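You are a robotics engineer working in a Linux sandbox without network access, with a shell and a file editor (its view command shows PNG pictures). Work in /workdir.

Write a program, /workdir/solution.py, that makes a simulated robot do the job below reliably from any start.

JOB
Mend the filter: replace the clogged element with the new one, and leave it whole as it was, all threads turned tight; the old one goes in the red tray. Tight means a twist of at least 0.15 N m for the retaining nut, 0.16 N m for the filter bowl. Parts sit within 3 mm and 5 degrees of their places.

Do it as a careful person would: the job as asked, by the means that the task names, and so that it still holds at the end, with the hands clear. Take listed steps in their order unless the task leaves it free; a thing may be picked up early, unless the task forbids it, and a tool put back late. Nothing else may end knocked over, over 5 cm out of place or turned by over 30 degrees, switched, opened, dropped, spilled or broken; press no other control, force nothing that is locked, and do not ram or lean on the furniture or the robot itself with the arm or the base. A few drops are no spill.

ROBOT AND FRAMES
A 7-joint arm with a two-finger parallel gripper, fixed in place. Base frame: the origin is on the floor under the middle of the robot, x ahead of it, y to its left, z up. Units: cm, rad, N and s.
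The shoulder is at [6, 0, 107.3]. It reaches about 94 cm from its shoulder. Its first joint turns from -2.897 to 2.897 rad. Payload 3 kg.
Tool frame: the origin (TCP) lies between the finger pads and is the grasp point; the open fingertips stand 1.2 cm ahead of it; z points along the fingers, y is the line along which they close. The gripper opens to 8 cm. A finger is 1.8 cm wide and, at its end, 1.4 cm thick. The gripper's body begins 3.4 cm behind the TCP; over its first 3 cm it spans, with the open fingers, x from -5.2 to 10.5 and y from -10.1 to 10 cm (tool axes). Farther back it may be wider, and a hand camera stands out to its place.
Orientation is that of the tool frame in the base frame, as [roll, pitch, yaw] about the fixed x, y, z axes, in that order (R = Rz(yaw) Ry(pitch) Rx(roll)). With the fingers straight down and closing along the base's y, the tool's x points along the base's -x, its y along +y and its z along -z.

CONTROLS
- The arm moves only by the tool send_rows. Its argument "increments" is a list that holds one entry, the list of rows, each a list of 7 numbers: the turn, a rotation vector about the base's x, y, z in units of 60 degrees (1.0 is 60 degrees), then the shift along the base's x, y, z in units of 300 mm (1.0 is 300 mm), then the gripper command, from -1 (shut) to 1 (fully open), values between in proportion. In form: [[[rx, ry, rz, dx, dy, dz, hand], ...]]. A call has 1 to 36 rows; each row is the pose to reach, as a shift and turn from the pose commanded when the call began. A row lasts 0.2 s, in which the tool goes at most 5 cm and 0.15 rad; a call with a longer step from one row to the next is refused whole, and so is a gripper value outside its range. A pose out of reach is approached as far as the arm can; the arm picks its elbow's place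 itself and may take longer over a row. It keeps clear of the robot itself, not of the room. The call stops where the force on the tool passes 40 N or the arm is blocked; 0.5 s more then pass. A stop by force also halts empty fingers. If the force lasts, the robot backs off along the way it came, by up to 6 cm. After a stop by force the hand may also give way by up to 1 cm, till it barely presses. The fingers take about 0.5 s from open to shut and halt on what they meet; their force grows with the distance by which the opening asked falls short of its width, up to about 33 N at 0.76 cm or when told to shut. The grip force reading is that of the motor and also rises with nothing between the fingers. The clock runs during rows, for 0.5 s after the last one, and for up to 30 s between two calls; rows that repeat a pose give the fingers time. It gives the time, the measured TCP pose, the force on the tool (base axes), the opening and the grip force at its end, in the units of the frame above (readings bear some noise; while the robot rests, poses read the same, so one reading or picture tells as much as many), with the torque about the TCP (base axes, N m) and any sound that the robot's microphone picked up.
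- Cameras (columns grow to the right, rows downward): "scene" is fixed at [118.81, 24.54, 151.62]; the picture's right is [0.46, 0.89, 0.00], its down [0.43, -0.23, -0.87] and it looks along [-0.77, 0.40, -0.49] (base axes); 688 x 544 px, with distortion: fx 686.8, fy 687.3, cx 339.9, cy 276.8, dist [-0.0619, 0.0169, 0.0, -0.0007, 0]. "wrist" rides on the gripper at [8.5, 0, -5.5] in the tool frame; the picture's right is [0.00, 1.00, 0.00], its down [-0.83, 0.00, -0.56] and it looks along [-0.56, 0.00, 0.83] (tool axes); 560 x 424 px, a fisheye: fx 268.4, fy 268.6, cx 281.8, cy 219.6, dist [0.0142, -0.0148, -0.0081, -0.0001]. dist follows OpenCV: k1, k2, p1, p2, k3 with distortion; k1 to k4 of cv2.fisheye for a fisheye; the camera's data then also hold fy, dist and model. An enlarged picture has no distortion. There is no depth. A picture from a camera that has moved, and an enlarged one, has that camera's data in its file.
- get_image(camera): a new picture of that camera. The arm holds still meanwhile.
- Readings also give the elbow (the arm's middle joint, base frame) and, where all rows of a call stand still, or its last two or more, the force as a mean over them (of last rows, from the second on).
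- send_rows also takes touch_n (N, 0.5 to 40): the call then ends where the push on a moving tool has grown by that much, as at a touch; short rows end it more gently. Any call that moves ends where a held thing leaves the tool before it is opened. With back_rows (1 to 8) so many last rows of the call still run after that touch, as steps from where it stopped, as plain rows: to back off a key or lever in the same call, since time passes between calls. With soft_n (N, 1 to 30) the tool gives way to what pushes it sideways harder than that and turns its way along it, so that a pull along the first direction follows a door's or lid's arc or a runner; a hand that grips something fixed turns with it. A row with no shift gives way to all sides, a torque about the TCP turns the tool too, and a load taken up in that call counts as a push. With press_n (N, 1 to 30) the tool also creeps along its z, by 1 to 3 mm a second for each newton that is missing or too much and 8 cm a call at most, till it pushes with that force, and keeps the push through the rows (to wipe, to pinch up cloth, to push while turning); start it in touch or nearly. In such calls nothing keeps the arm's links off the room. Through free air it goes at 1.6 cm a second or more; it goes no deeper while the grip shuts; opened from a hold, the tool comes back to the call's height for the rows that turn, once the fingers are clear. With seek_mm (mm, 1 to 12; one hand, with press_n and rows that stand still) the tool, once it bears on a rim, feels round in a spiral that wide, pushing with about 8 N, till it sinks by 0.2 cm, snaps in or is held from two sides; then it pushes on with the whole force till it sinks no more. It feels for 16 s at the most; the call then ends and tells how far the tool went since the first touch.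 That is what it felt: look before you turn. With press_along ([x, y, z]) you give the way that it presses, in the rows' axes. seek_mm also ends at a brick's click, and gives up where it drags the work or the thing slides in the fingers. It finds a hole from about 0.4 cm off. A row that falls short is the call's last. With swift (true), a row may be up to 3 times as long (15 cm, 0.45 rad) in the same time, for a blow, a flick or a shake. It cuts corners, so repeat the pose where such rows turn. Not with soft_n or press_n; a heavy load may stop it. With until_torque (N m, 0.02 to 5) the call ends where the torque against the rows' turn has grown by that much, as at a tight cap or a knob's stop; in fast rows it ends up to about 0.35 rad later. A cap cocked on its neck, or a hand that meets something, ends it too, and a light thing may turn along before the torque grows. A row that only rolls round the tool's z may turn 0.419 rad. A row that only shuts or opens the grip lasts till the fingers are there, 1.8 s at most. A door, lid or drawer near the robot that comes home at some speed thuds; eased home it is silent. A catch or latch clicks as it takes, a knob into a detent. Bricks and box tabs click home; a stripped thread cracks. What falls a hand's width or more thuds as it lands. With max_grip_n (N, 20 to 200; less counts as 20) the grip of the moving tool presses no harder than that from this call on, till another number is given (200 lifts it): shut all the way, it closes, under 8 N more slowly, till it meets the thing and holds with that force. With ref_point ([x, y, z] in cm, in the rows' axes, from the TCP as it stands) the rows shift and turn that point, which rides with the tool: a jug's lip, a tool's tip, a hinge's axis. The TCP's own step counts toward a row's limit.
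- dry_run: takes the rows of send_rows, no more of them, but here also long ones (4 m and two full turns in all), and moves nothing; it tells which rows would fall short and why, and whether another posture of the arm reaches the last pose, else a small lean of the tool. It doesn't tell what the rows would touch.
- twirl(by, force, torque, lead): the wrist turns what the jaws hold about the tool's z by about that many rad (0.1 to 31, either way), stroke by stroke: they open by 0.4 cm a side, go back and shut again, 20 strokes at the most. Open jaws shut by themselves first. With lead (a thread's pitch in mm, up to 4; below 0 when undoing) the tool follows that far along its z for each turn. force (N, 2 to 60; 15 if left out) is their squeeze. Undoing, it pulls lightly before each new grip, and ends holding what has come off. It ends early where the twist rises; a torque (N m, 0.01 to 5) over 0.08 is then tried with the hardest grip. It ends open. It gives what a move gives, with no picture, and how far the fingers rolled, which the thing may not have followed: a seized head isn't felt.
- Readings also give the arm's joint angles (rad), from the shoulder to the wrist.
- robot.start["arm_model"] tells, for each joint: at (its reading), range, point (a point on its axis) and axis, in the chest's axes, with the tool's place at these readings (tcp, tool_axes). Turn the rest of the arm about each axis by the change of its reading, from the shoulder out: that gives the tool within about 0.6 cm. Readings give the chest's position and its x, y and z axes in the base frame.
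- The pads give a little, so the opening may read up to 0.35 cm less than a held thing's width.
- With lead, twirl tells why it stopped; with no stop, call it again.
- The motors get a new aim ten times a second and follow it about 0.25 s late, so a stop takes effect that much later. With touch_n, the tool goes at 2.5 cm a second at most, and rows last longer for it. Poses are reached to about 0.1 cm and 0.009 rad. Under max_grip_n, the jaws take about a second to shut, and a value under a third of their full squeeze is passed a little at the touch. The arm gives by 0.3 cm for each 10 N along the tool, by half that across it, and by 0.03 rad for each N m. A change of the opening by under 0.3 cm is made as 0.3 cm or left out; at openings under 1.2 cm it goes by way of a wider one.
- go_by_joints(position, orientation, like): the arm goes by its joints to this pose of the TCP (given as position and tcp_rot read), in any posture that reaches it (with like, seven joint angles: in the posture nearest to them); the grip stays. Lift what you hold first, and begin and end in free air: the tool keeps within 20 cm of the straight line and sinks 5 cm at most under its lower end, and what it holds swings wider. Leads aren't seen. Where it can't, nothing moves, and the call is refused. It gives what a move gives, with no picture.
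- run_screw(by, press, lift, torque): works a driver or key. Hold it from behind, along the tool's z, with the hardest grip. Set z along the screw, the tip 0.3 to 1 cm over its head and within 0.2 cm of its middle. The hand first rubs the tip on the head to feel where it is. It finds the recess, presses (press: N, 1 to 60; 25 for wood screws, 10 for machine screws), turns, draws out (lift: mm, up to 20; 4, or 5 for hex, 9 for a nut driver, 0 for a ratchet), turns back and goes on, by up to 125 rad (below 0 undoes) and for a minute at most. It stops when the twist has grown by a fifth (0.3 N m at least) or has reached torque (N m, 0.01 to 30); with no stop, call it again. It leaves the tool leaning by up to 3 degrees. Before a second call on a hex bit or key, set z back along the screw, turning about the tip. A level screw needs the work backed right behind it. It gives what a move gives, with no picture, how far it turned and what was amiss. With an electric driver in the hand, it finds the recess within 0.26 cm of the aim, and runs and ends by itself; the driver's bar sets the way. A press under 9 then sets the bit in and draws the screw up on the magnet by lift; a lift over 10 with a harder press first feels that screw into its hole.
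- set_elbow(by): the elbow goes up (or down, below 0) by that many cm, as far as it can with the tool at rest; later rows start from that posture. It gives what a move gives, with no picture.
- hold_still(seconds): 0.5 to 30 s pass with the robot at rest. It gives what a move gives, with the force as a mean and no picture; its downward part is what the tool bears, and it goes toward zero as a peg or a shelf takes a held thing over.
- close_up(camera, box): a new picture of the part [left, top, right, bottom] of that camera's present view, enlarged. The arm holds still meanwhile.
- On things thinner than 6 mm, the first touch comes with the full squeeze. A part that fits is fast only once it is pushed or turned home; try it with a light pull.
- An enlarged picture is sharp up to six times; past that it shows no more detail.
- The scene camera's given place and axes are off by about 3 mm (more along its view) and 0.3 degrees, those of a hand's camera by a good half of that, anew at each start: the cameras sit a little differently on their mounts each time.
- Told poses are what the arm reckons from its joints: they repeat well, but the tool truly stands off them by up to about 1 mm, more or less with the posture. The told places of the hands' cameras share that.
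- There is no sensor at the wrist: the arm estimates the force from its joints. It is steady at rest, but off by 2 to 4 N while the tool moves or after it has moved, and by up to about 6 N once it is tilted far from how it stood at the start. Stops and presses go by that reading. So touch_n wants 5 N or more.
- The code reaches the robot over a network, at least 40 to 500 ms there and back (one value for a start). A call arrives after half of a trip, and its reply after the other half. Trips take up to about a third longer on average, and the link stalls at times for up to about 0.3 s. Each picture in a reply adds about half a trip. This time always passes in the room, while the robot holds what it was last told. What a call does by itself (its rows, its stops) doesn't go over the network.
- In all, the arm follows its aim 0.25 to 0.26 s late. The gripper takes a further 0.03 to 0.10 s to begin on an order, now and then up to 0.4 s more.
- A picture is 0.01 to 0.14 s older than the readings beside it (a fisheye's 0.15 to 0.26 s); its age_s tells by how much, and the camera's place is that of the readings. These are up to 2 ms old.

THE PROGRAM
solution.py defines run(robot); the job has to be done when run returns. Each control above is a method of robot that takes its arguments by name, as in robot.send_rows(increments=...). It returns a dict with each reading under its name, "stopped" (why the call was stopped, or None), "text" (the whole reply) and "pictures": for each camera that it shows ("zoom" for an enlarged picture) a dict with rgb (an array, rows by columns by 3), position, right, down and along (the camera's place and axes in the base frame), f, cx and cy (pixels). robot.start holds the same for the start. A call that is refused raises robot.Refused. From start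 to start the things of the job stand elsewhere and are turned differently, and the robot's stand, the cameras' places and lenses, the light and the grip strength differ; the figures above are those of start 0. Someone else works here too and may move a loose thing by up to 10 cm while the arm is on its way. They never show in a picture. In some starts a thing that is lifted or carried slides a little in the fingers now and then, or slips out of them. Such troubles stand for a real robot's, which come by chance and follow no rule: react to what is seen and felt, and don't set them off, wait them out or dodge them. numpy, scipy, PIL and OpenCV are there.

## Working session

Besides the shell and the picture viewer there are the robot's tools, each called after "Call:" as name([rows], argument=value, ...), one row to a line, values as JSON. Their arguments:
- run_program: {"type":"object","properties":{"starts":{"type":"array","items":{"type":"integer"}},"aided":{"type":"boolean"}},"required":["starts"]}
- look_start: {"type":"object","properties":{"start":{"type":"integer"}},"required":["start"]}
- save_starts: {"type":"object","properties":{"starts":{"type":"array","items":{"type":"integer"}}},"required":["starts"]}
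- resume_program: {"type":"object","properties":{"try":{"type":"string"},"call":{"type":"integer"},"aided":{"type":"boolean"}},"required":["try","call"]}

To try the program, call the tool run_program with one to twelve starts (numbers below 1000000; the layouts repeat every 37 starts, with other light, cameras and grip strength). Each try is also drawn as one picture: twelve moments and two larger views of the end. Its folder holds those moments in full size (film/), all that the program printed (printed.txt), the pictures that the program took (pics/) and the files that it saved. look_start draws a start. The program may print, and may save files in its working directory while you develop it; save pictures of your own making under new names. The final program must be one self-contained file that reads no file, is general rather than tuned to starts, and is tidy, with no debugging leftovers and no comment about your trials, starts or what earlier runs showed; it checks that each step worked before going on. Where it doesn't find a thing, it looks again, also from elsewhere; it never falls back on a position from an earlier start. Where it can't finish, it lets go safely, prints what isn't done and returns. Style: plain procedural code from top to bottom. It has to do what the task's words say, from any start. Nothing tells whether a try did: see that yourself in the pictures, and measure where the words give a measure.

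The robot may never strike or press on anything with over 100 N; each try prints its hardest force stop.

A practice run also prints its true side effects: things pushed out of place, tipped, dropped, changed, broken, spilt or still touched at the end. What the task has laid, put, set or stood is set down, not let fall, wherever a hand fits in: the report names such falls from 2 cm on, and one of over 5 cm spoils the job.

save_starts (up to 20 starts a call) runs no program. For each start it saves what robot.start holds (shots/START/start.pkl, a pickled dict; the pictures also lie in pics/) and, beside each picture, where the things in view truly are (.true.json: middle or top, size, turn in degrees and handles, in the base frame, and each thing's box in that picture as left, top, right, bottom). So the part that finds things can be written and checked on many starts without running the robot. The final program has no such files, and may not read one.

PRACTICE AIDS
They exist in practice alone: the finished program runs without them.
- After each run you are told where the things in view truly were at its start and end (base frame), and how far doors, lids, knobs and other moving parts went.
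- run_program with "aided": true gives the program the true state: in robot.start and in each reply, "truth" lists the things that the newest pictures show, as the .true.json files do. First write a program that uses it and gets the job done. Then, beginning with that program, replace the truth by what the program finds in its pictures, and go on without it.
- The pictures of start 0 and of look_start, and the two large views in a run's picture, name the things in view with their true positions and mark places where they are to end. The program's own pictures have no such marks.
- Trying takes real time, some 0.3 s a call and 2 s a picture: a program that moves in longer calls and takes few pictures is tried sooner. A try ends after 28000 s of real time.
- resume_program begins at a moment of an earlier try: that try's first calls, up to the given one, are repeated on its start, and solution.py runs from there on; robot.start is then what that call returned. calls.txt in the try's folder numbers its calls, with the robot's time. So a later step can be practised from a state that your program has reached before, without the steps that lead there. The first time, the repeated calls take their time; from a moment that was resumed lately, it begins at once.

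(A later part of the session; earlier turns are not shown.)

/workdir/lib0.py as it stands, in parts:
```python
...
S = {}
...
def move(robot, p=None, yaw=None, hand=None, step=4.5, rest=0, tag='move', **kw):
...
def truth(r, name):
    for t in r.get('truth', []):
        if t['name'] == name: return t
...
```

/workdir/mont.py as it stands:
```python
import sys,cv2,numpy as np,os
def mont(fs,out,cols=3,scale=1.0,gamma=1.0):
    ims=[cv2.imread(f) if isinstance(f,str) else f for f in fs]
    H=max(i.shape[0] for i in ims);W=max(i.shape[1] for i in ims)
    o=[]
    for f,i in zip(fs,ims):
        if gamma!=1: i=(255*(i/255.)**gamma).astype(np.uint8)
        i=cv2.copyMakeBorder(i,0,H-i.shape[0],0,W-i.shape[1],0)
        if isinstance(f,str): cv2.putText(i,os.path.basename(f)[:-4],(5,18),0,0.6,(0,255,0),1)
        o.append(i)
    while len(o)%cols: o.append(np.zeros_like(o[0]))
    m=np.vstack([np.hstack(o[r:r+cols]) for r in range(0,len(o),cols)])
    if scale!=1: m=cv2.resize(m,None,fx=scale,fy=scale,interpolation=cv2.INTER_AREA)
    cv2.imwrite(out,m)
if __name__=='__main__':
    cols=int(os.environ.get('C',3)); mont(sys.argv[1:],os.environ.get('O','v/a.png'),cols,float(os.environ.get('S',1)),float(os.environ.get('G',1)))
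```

View /workdir/v/a.png

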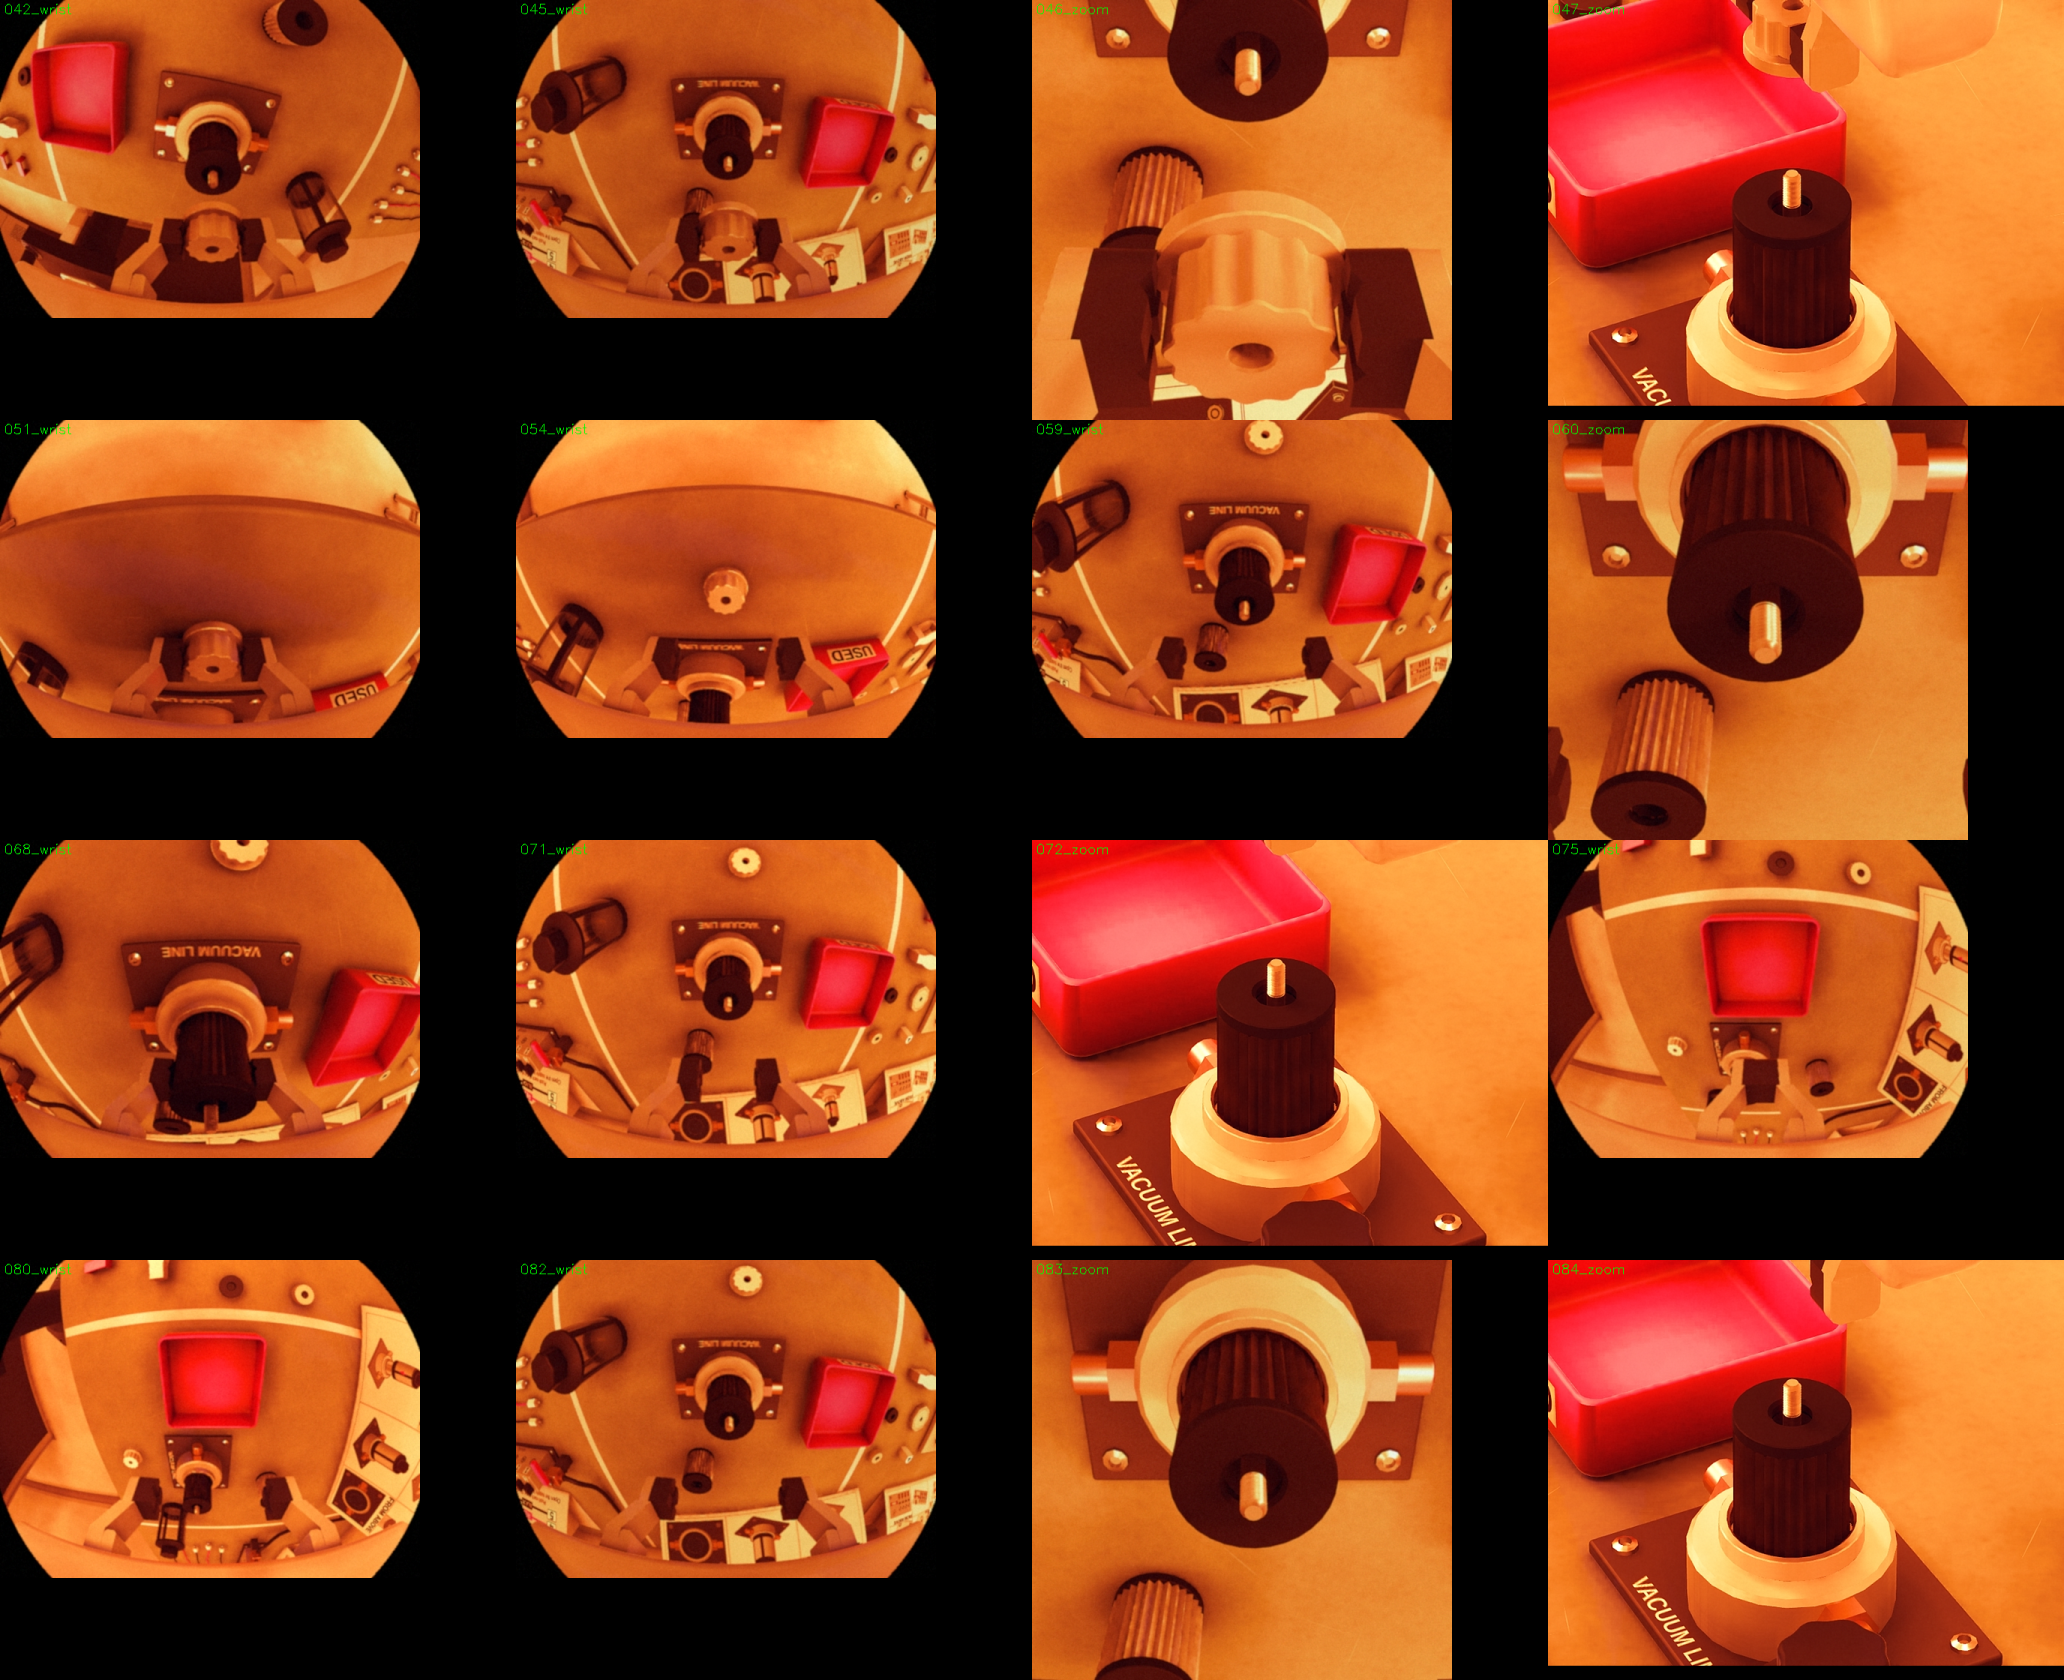

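```bash
cd /workdir; R=runs/009_start0; sed 's/joint angles: \[[^]]*\]//' $R/printed.txt | grep -v "new element" | cut -c1-300 | sed -n 70,76p; sed -n 52,66p $R/calls.txt; ls $R/film
```

```text
move | time_s: 332.8 position: [34.65, 68.02, 81.15] tcp_rot: [-3.142, 0.002, -1.576] force: [-0.7, -0.9, 0.5] ft_torque: [0.09, -0.34, 0.09] opening: 3.97 finger_force: 33.0  | stopped None
move | time_s: 334.8 position: [34.72, 67.97, 82.19] tcp_rot: [-3.142, 0.002, -1.576] force: [-1.6, 0.0, 0.6] mean force: [-1.57, 0.02, 0.56] ft_torque: [0.02, -0.26, -0.1] opening: 3.97 finger_force: 33.2  | stopped None
move | time_s: 337.4 position: [34.69, 68.02, 90.04] tcp_rot: [-3.136, -0.011, -1.576] force: [-0.3, -0.1, -0.5] mean force: [-0.43, -0.2, -0.48] ft_torque: [-0.17, -0.25, 0.03] opening: 0.0 finger_force: 18.9  stopped in row 10: the held thing left the tool; the commanded pose is now the measured o
     retaining nut [33.1, 57.0, 74.9] -19.0 0
     filter bowl [48.9, 62.0, 79.5] -179.0 0
     clogged element [34.7, 68.0, 79.8] 1.0 0
move | time_s: 341.2 position: [19.72, 69.96, 89.94] tcp_rot: [3.14, 0.002, -3.142] force: [-0.3, 0.1, 0.0] mean force: [-0.26, 0.21, -0.15] ft_torque: [0.05, -0.1, 0.0] opening: 0.0 finger_force: 25.7  | stopped None
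52 327.0 s send_rows
53 328.1 s send_rows
54 329.1 s send_rows
55 330.1 s send_rows
56 331.1 s send_rows
57 332.8 s send_rows
58 332.9 s get_image
59 334.8 s send_rows
60 337.4 s send_rows
61 337.5 s get_image
62 337.7 s close_up
63 341.2 s send_rows
64 341.3 s get_image
65 343.2 s send_rows
66 345.2 s send_rows
00_0s.png
01_82s.png
02_82s.png
03_99s.png
04_106s.png
05_118s.png
06_186s.png
07_259s.png
08_259s.png
09_304s.png
10_321s.png
11_352s.png
```

```bash
cd /workdir; cat > geo.py <<'EOF'
import numpy as np, cv2, json, pickle
def project(cam, P):
    d = np.asarray(P, float) - np.asarray(cam['position'])
    x, y, z = d @ np.asarray(cam['right']), d @ np.asarray(cam['down']), d @ np.asarray(cam['along'])
    model = cam.get('model')
    if model == 'fisheye':
        k = cam['dist']; r = np.maximum(np.hypot(x, y), 1e-9); t = np.arctan2(r, z); t2 = t*t
        s = t*(1 + t2*(k[0] + t2*(k[1] + t2*(k[2] + t2*k[3]))))/r
        a, b = x*s, y*s; bad = t > 1.12
    else:
        bad = z < 1; z = np.maximum(z, 1); a, b = x/z, y/z
        if model:
            k1,k2,p1,p2,k3 = cam['dist']; r2 = a*a+b*b; bad = bad | (r2 > 1); g = 1+r2*(k1+r2*(k2+r2*k3))
            a, b = a*g+2*p1*a*b+p2*(r2+2*a*a), b*g+p1*(r2+2*b*b)+2*p2*a*b
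    uv = np.stack([cam['f']*a+cam['cx'], cam.get('fy', cam['f'])*b+cam['cy']], -1)
    uv[bad] = -1000
    return uv
def ortho(cam, c, z, half, res, yaw=0):
    g = np.arange(-half, half+res/2, res); U, V = np.meshgrid(g, -g)
    X = c[0] + np.cos(yaw)*U - np.sin(yaw)*V; Y = c[1] + np.sin(yaw)*U + np.cos(yaw)*V
    uv = project(cam, np.stack([X, Y, np.full_like(X, z)], -1)).astype(np.float32)
    return cv2.remap(cam['rgb'], uv[...,0], uv[...,1], cv2.INTER_LINEAR)
def load(path):
    path = path[:-4] if path.endswith('.png') else path
    cam = json.load(open(path+'.json')); cam['rgb'] = cv2.imread(path+'.png')[..., ::-1].copy()
    for k in ('position','right','down','along'): cam[k] = np.array(cam[k])
    return cam
def shot(i):
    d = pickle.load(open(f'shots/{i}/start.pkl','rb'))
    t = {x['name']:x for c in ('scene','wrist') for x in json.load(open(f'shots/{i}/pics/000_{c}.true.json'))['things']}
    return d, t
EOF
python3 -c "
from geo import *
from mont import mont
ims=[]
for i in range(37):
    d,t=shot(i); c=np.array(t['filter bowl']['centre']); yaw=np.radians(t['filter bowl']['yaw'])
    im=ortho(d['pictures']['scene'],c,74,40,0.25,yaw)[...,::-1].copy()
    R=np.array([[np.cos(yaw),np.sin(yaw)],[-np.sin(yaw),np.cos(yaw)]])
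    def px(p): q=R@(np.array(p[:2])-c[:2]); return (int(160+q[0]*4),int(160-q[1]*4))
    cv2.circle(im,px(t['new element']['centre']),8,(0,255,0),1); cv2.circle(im,(160,160),12,(255,255,0),1)
    cv2.line(im,(160,160),px([6,0]),(255,0,0),1)
    cv2.putText(im,str(i),(5,20),0,0.7,(0,255,0),2)
    ims.append(im)
    print(i,'new',(R@(np.array(t['new element']['centre'][:2])-c[:2])).round(1),'tray',(R@(np.array(t['red tray']['top'][:2])-c[:2])).round(1),'reach',np.hypot(c[0]-6,c[1]).round(1),np.hypot(t['new element']['centre'][0]-6,t['new element']['centre'][1]).round(1),np.hypot(t['red tray']['top'][0]-6,t['red tray']['top'][1]).round(1),d['chest position'][2])
mont(ims[:20],'v/a.png',5); mont(ims[20:],'v/b.png',6)
"
```

```text
0 new [ 4.1 11.9] tray [-15.   2.] reach 73.8 86.4 71.3 107.32
1 new [15.6 15.1] tray [-15.1   2.1] reach 62.7 68.2 74.5 107.29
2 new [  5.6 -11.2] tray [-15.   2.] reach 76.8 68.4 75.5 107.29
3 new [16.  -9.5] tray [-15.   2.] reach 70.5 68.0 70.1 107.29
4 new [17.  -6.3] tray [-15.   2.] reach 73.8 76.8 71.3 107.31
5 new [ 5.6 11.2] tray [-15.   2.] reach 46.6 55.2 56.4 107.31
6 new [20.1 -9.2] tray [-15.   2.] reach 79.2 76.7 80.0 107.3
7 new [25.  -3.7] tray [-15.   2.] reach 74.3 79.4 75.0 107.29
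8 new [11.6 -0.2] tray [-15.   2.] reach 72.0 76.4 70.5 107.32
9 new [ -0.4 -10.9] tray [-15.   2.] reach 73.8 63.7 71.3 107.3
10 new [ 6.  -9.5] tray [-15.   2.] reach 72.0 65.6 70.5 107.3
11 new [11.1  5.7] tray [-15.   2.] reach 72.0 81.5 70.5 107.28
12 new [  0.3 -10.2] tray [-15.   2.] reach 75.4 65.6 75.1 107.3
13 new [11.2 -4.2] tray [-15.   2.] reach 74.3 73.2 75.0 107.3
14 new [  6.8 -10.1] tray [-15.   2.] reach 72.0 65.4 70.5 107.3
15 new [10.6 -2.6] tray [-15.   2.] reach 72.0 73.8 70.5 107.29
16 new [10.9  7.4] tray [-15.   2.] reach 69.0 72.1 78.4 107.29
17 new [12.5 -4.4] tray [-15.   2.] reach 72.0 73.2 70.5 107.3
18 new [12.4  3.3] tray [-15.   2.] reach 75.4 82.4 75.1 107.31
19 new [14.6 -0.9] tray [-15.   2.] reach 75.4 79.4 75.1 107.3
20 new [-2.8 11.7] tray [-15.   2.] reach 72.8 78.2 62.7 107.31
21 new [-1.5 11.3] tray [-15.   2.] reach 68.6 79.6 70.3 107.3
22 new [ -5.2 -10.3] tray [-15.   2.] reach 78.5 67.8 80.2 107.3
23 new [26.3 -9.8] tray [-15.   2.] reach 76.8 80.6 75.5 107.3
24 new [10.5 13.3] tray [-15.   2.] reach 62.4 71.8 71.4 107.28
25 new [18.1  2.5] tray [-15.   2.] reach 75.4 84.0 75.1 107.29
26 new [ 10.6 -11.6] tray [-15.   2.] reach 78.4 72.9 76.2 107.3
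27 new [-8.  13.6] tray [-15.   2.] reach 70.5 82.3 70.1 107.33
28 new [-2.4 12.5] tray [16.4  2. ] reach 69.4 81.3 76.2 107.31
29 new [  5.5 -11.9] tray [-15.   2.] reach 79.2 68.8 80.0 107.3
30 new [4.5 8.8] tray [-15.   2.] reach 65.5 68.4 78.7 107.3
31 new [ 8.1 11.3] tray [-15.   2.] reach 67.0 73.5 77.5 107.31
32 new [14.   3.6] tray [-15.   2.] reach 69.2 79.1 66.4 107.31
33 new [ 17.2 -13.2] tray [-15.   2.] reach 68.6 60.6 70.3 107.31
34 new [23.1  0.8] tray [-15.   2.] reach 68.6 75.8 70.3 107.3
35 new [21.2 -8.2] tray [-15.   2.] reach 76.8 78.8 75.5 107.31
36 new [13.7 -7. ] tray [-15.   2.] reach 69.4 66.9 70.0 107.3
```

View /workdir/v/a.png

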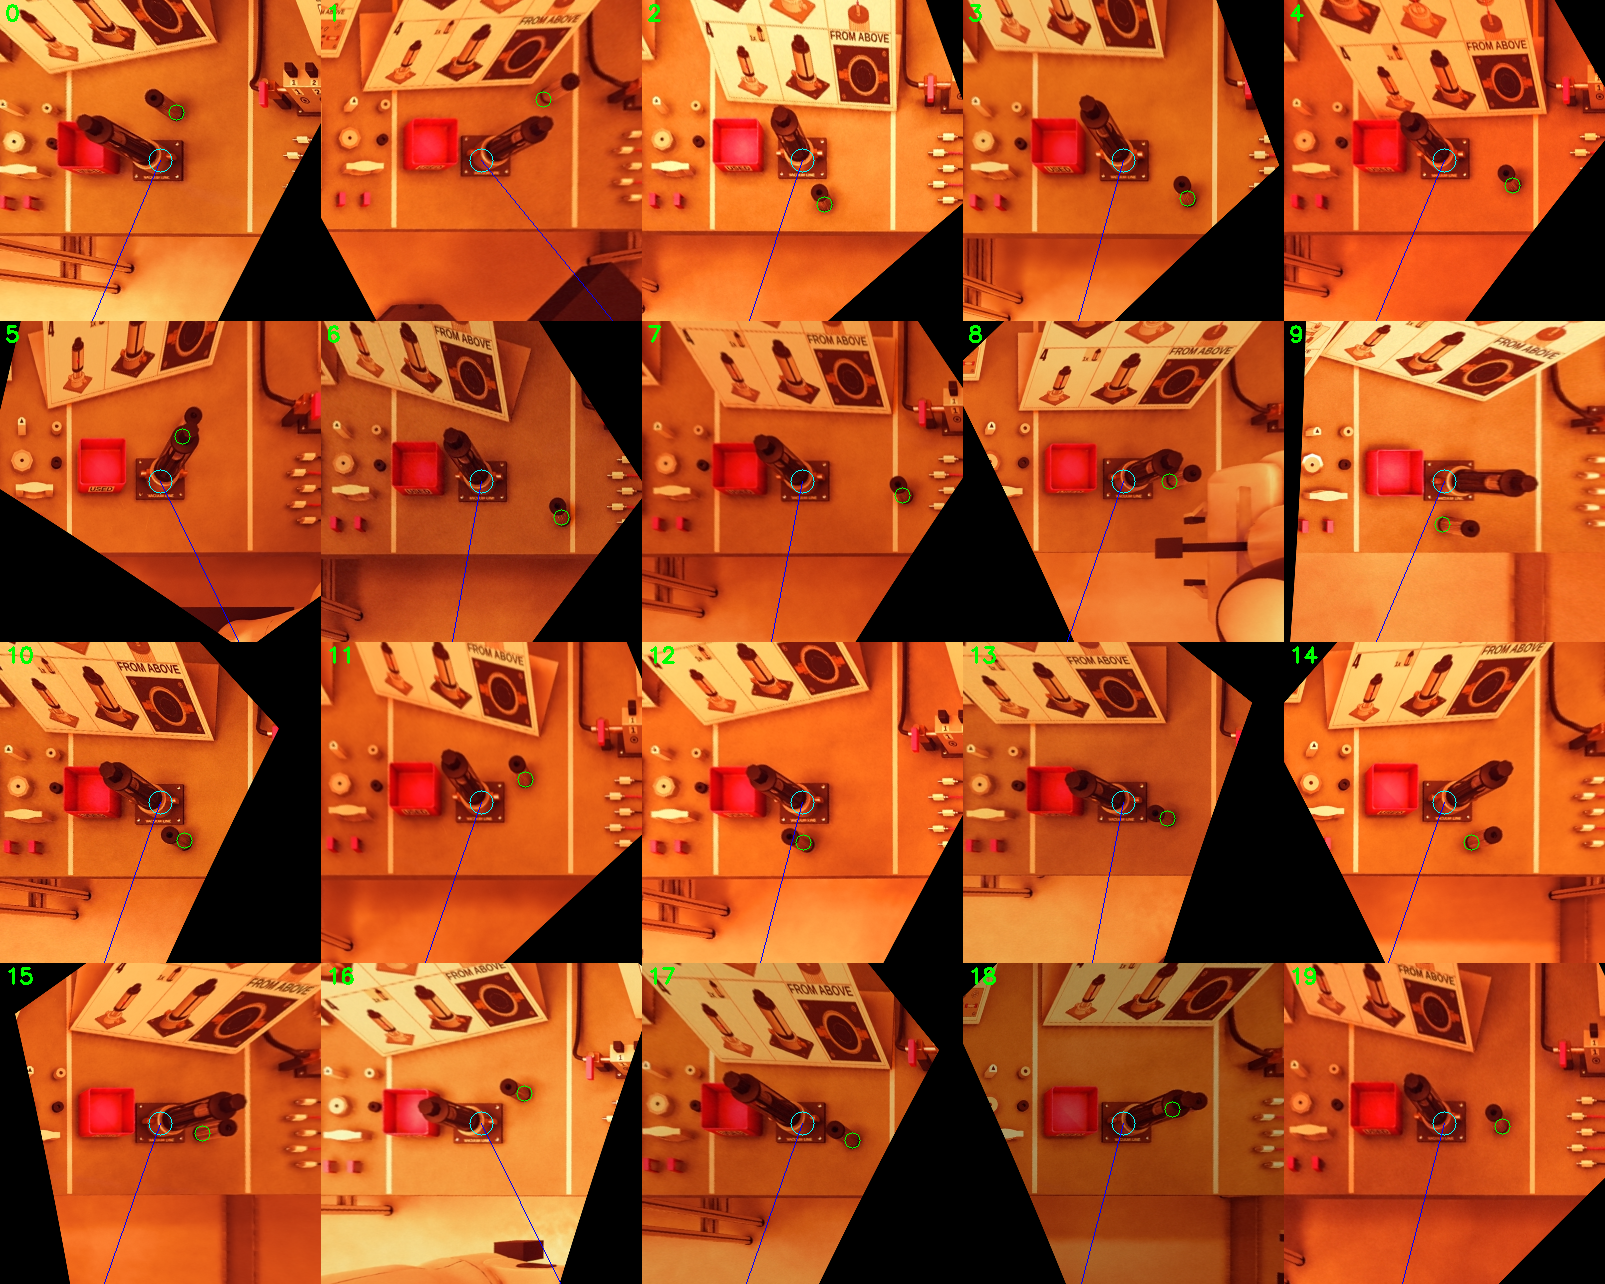

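View /workdir/v/b.png

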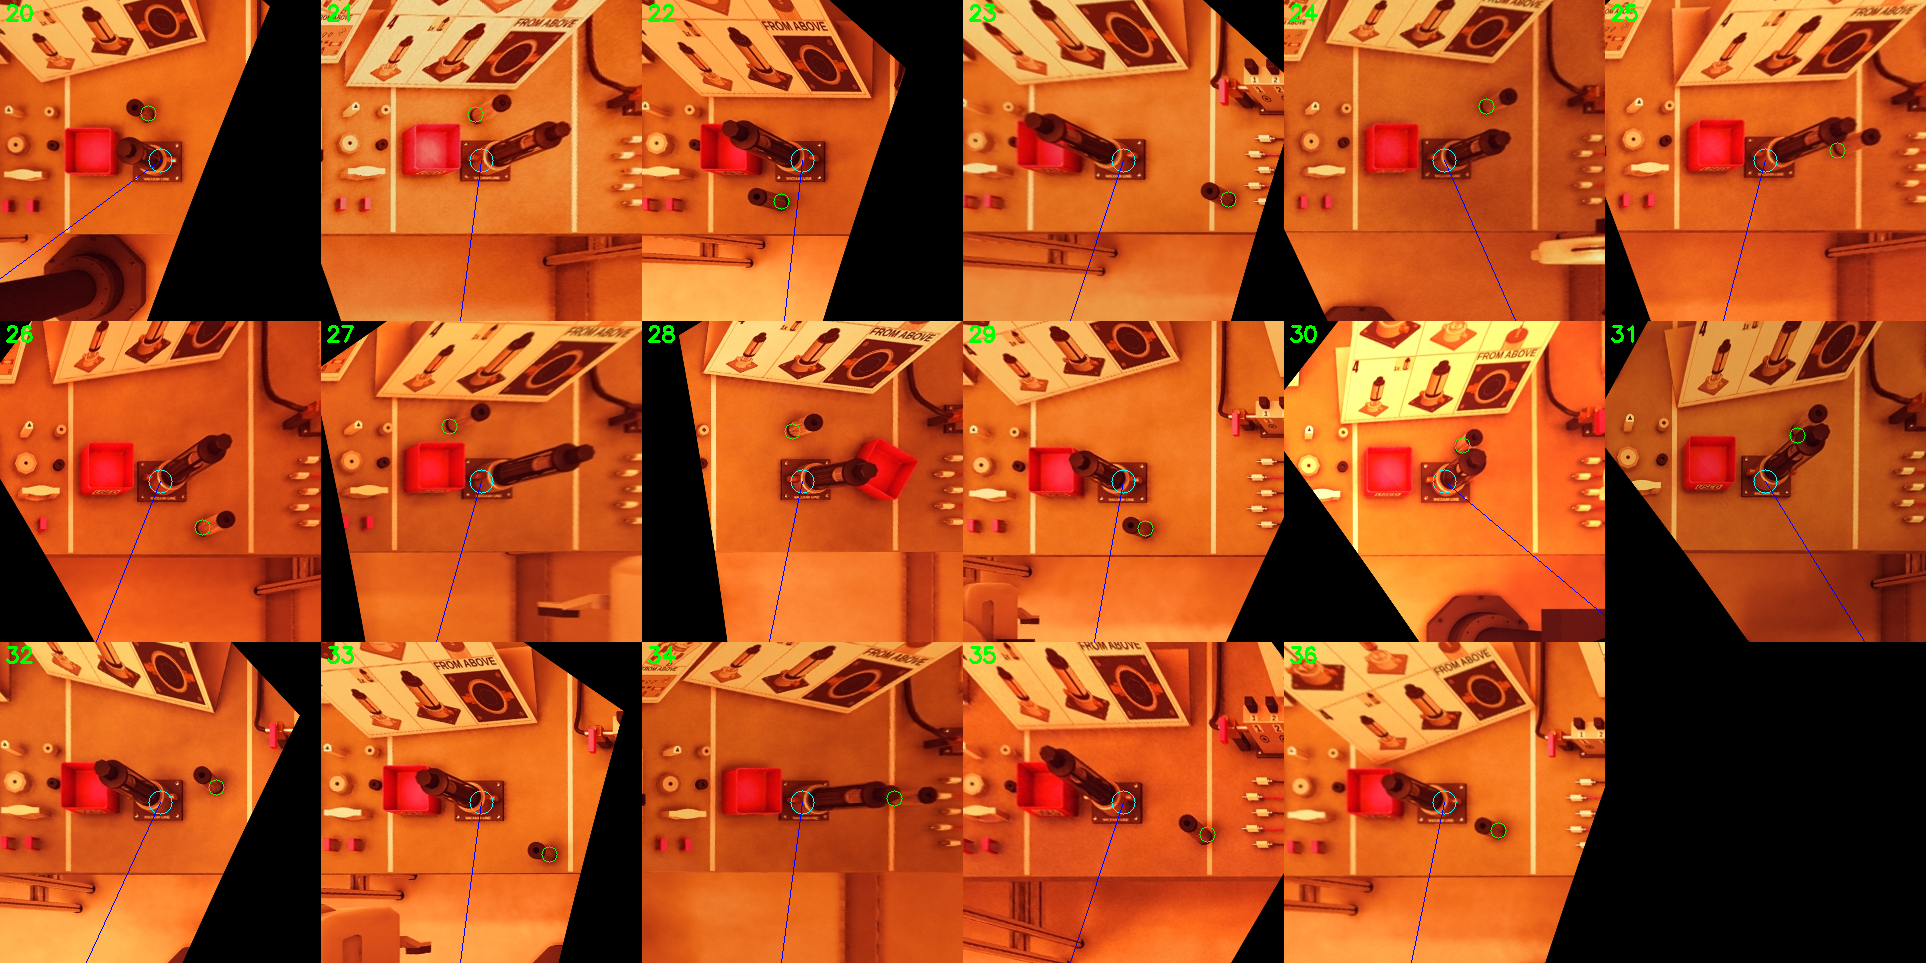

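```bash
cd /workdir; cat > body.py <<'EOF'
def run(robot):
    S['r'] = robot.start; S['hand'] = 1
    c = np.array(truth(robot.start, 'filter bowl')['centre'])[:2]
    e = np.array(truth(robot.start, 'new element')['centre'])[:2]
    yaw = np.arctan2(*(e-c)[::-1])
    print('TRUE', e)
    move(robot, [*e, 100], yaw)
    for k in range(5):
        move(robot, [*e, 88], yaw, hand=0.8)
        r = robot.get_image(camera='wrist'); t = truth(r, 'new element'); print('TRUE', t, truth(r,'red tray'))
        if t['tilt'] > 10: break
        e = np.array(t['centre'][:2]); yaw = np.arctan2(*(e-c)[::-1])
        move(robot, [*e, 88], yaw)
        move(robot, [*e, 78.3], yaw, step=2.5)
        move(robot, hand=-1, rest=1)
        r = move(robot, [*e, 88], step=2)
        if not r['stopped']: r = move(robot, [*(e + 3*np.array([np.cos(yaw), np.sin(yaw)])), 88], step=1)
        if not r['stopped']: r = move(robot, [*e, 88], step=1)
        r2 = robot.get_image(camera='wrist'); t = truth(r2, 'new element'); print('HELD', t, S['r']['position'])
        if not r['stopped']: r = move(robot, [*e, 79.2], step=2)
        if not r['stopped']: r = move(robot, [*e, 77.7], step=0.3, touch_n=6)
        move(robot, hand=0.8, rest=1)
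EOF
cat lib0.py body.py > solution.py
```

```text
(no output)
```

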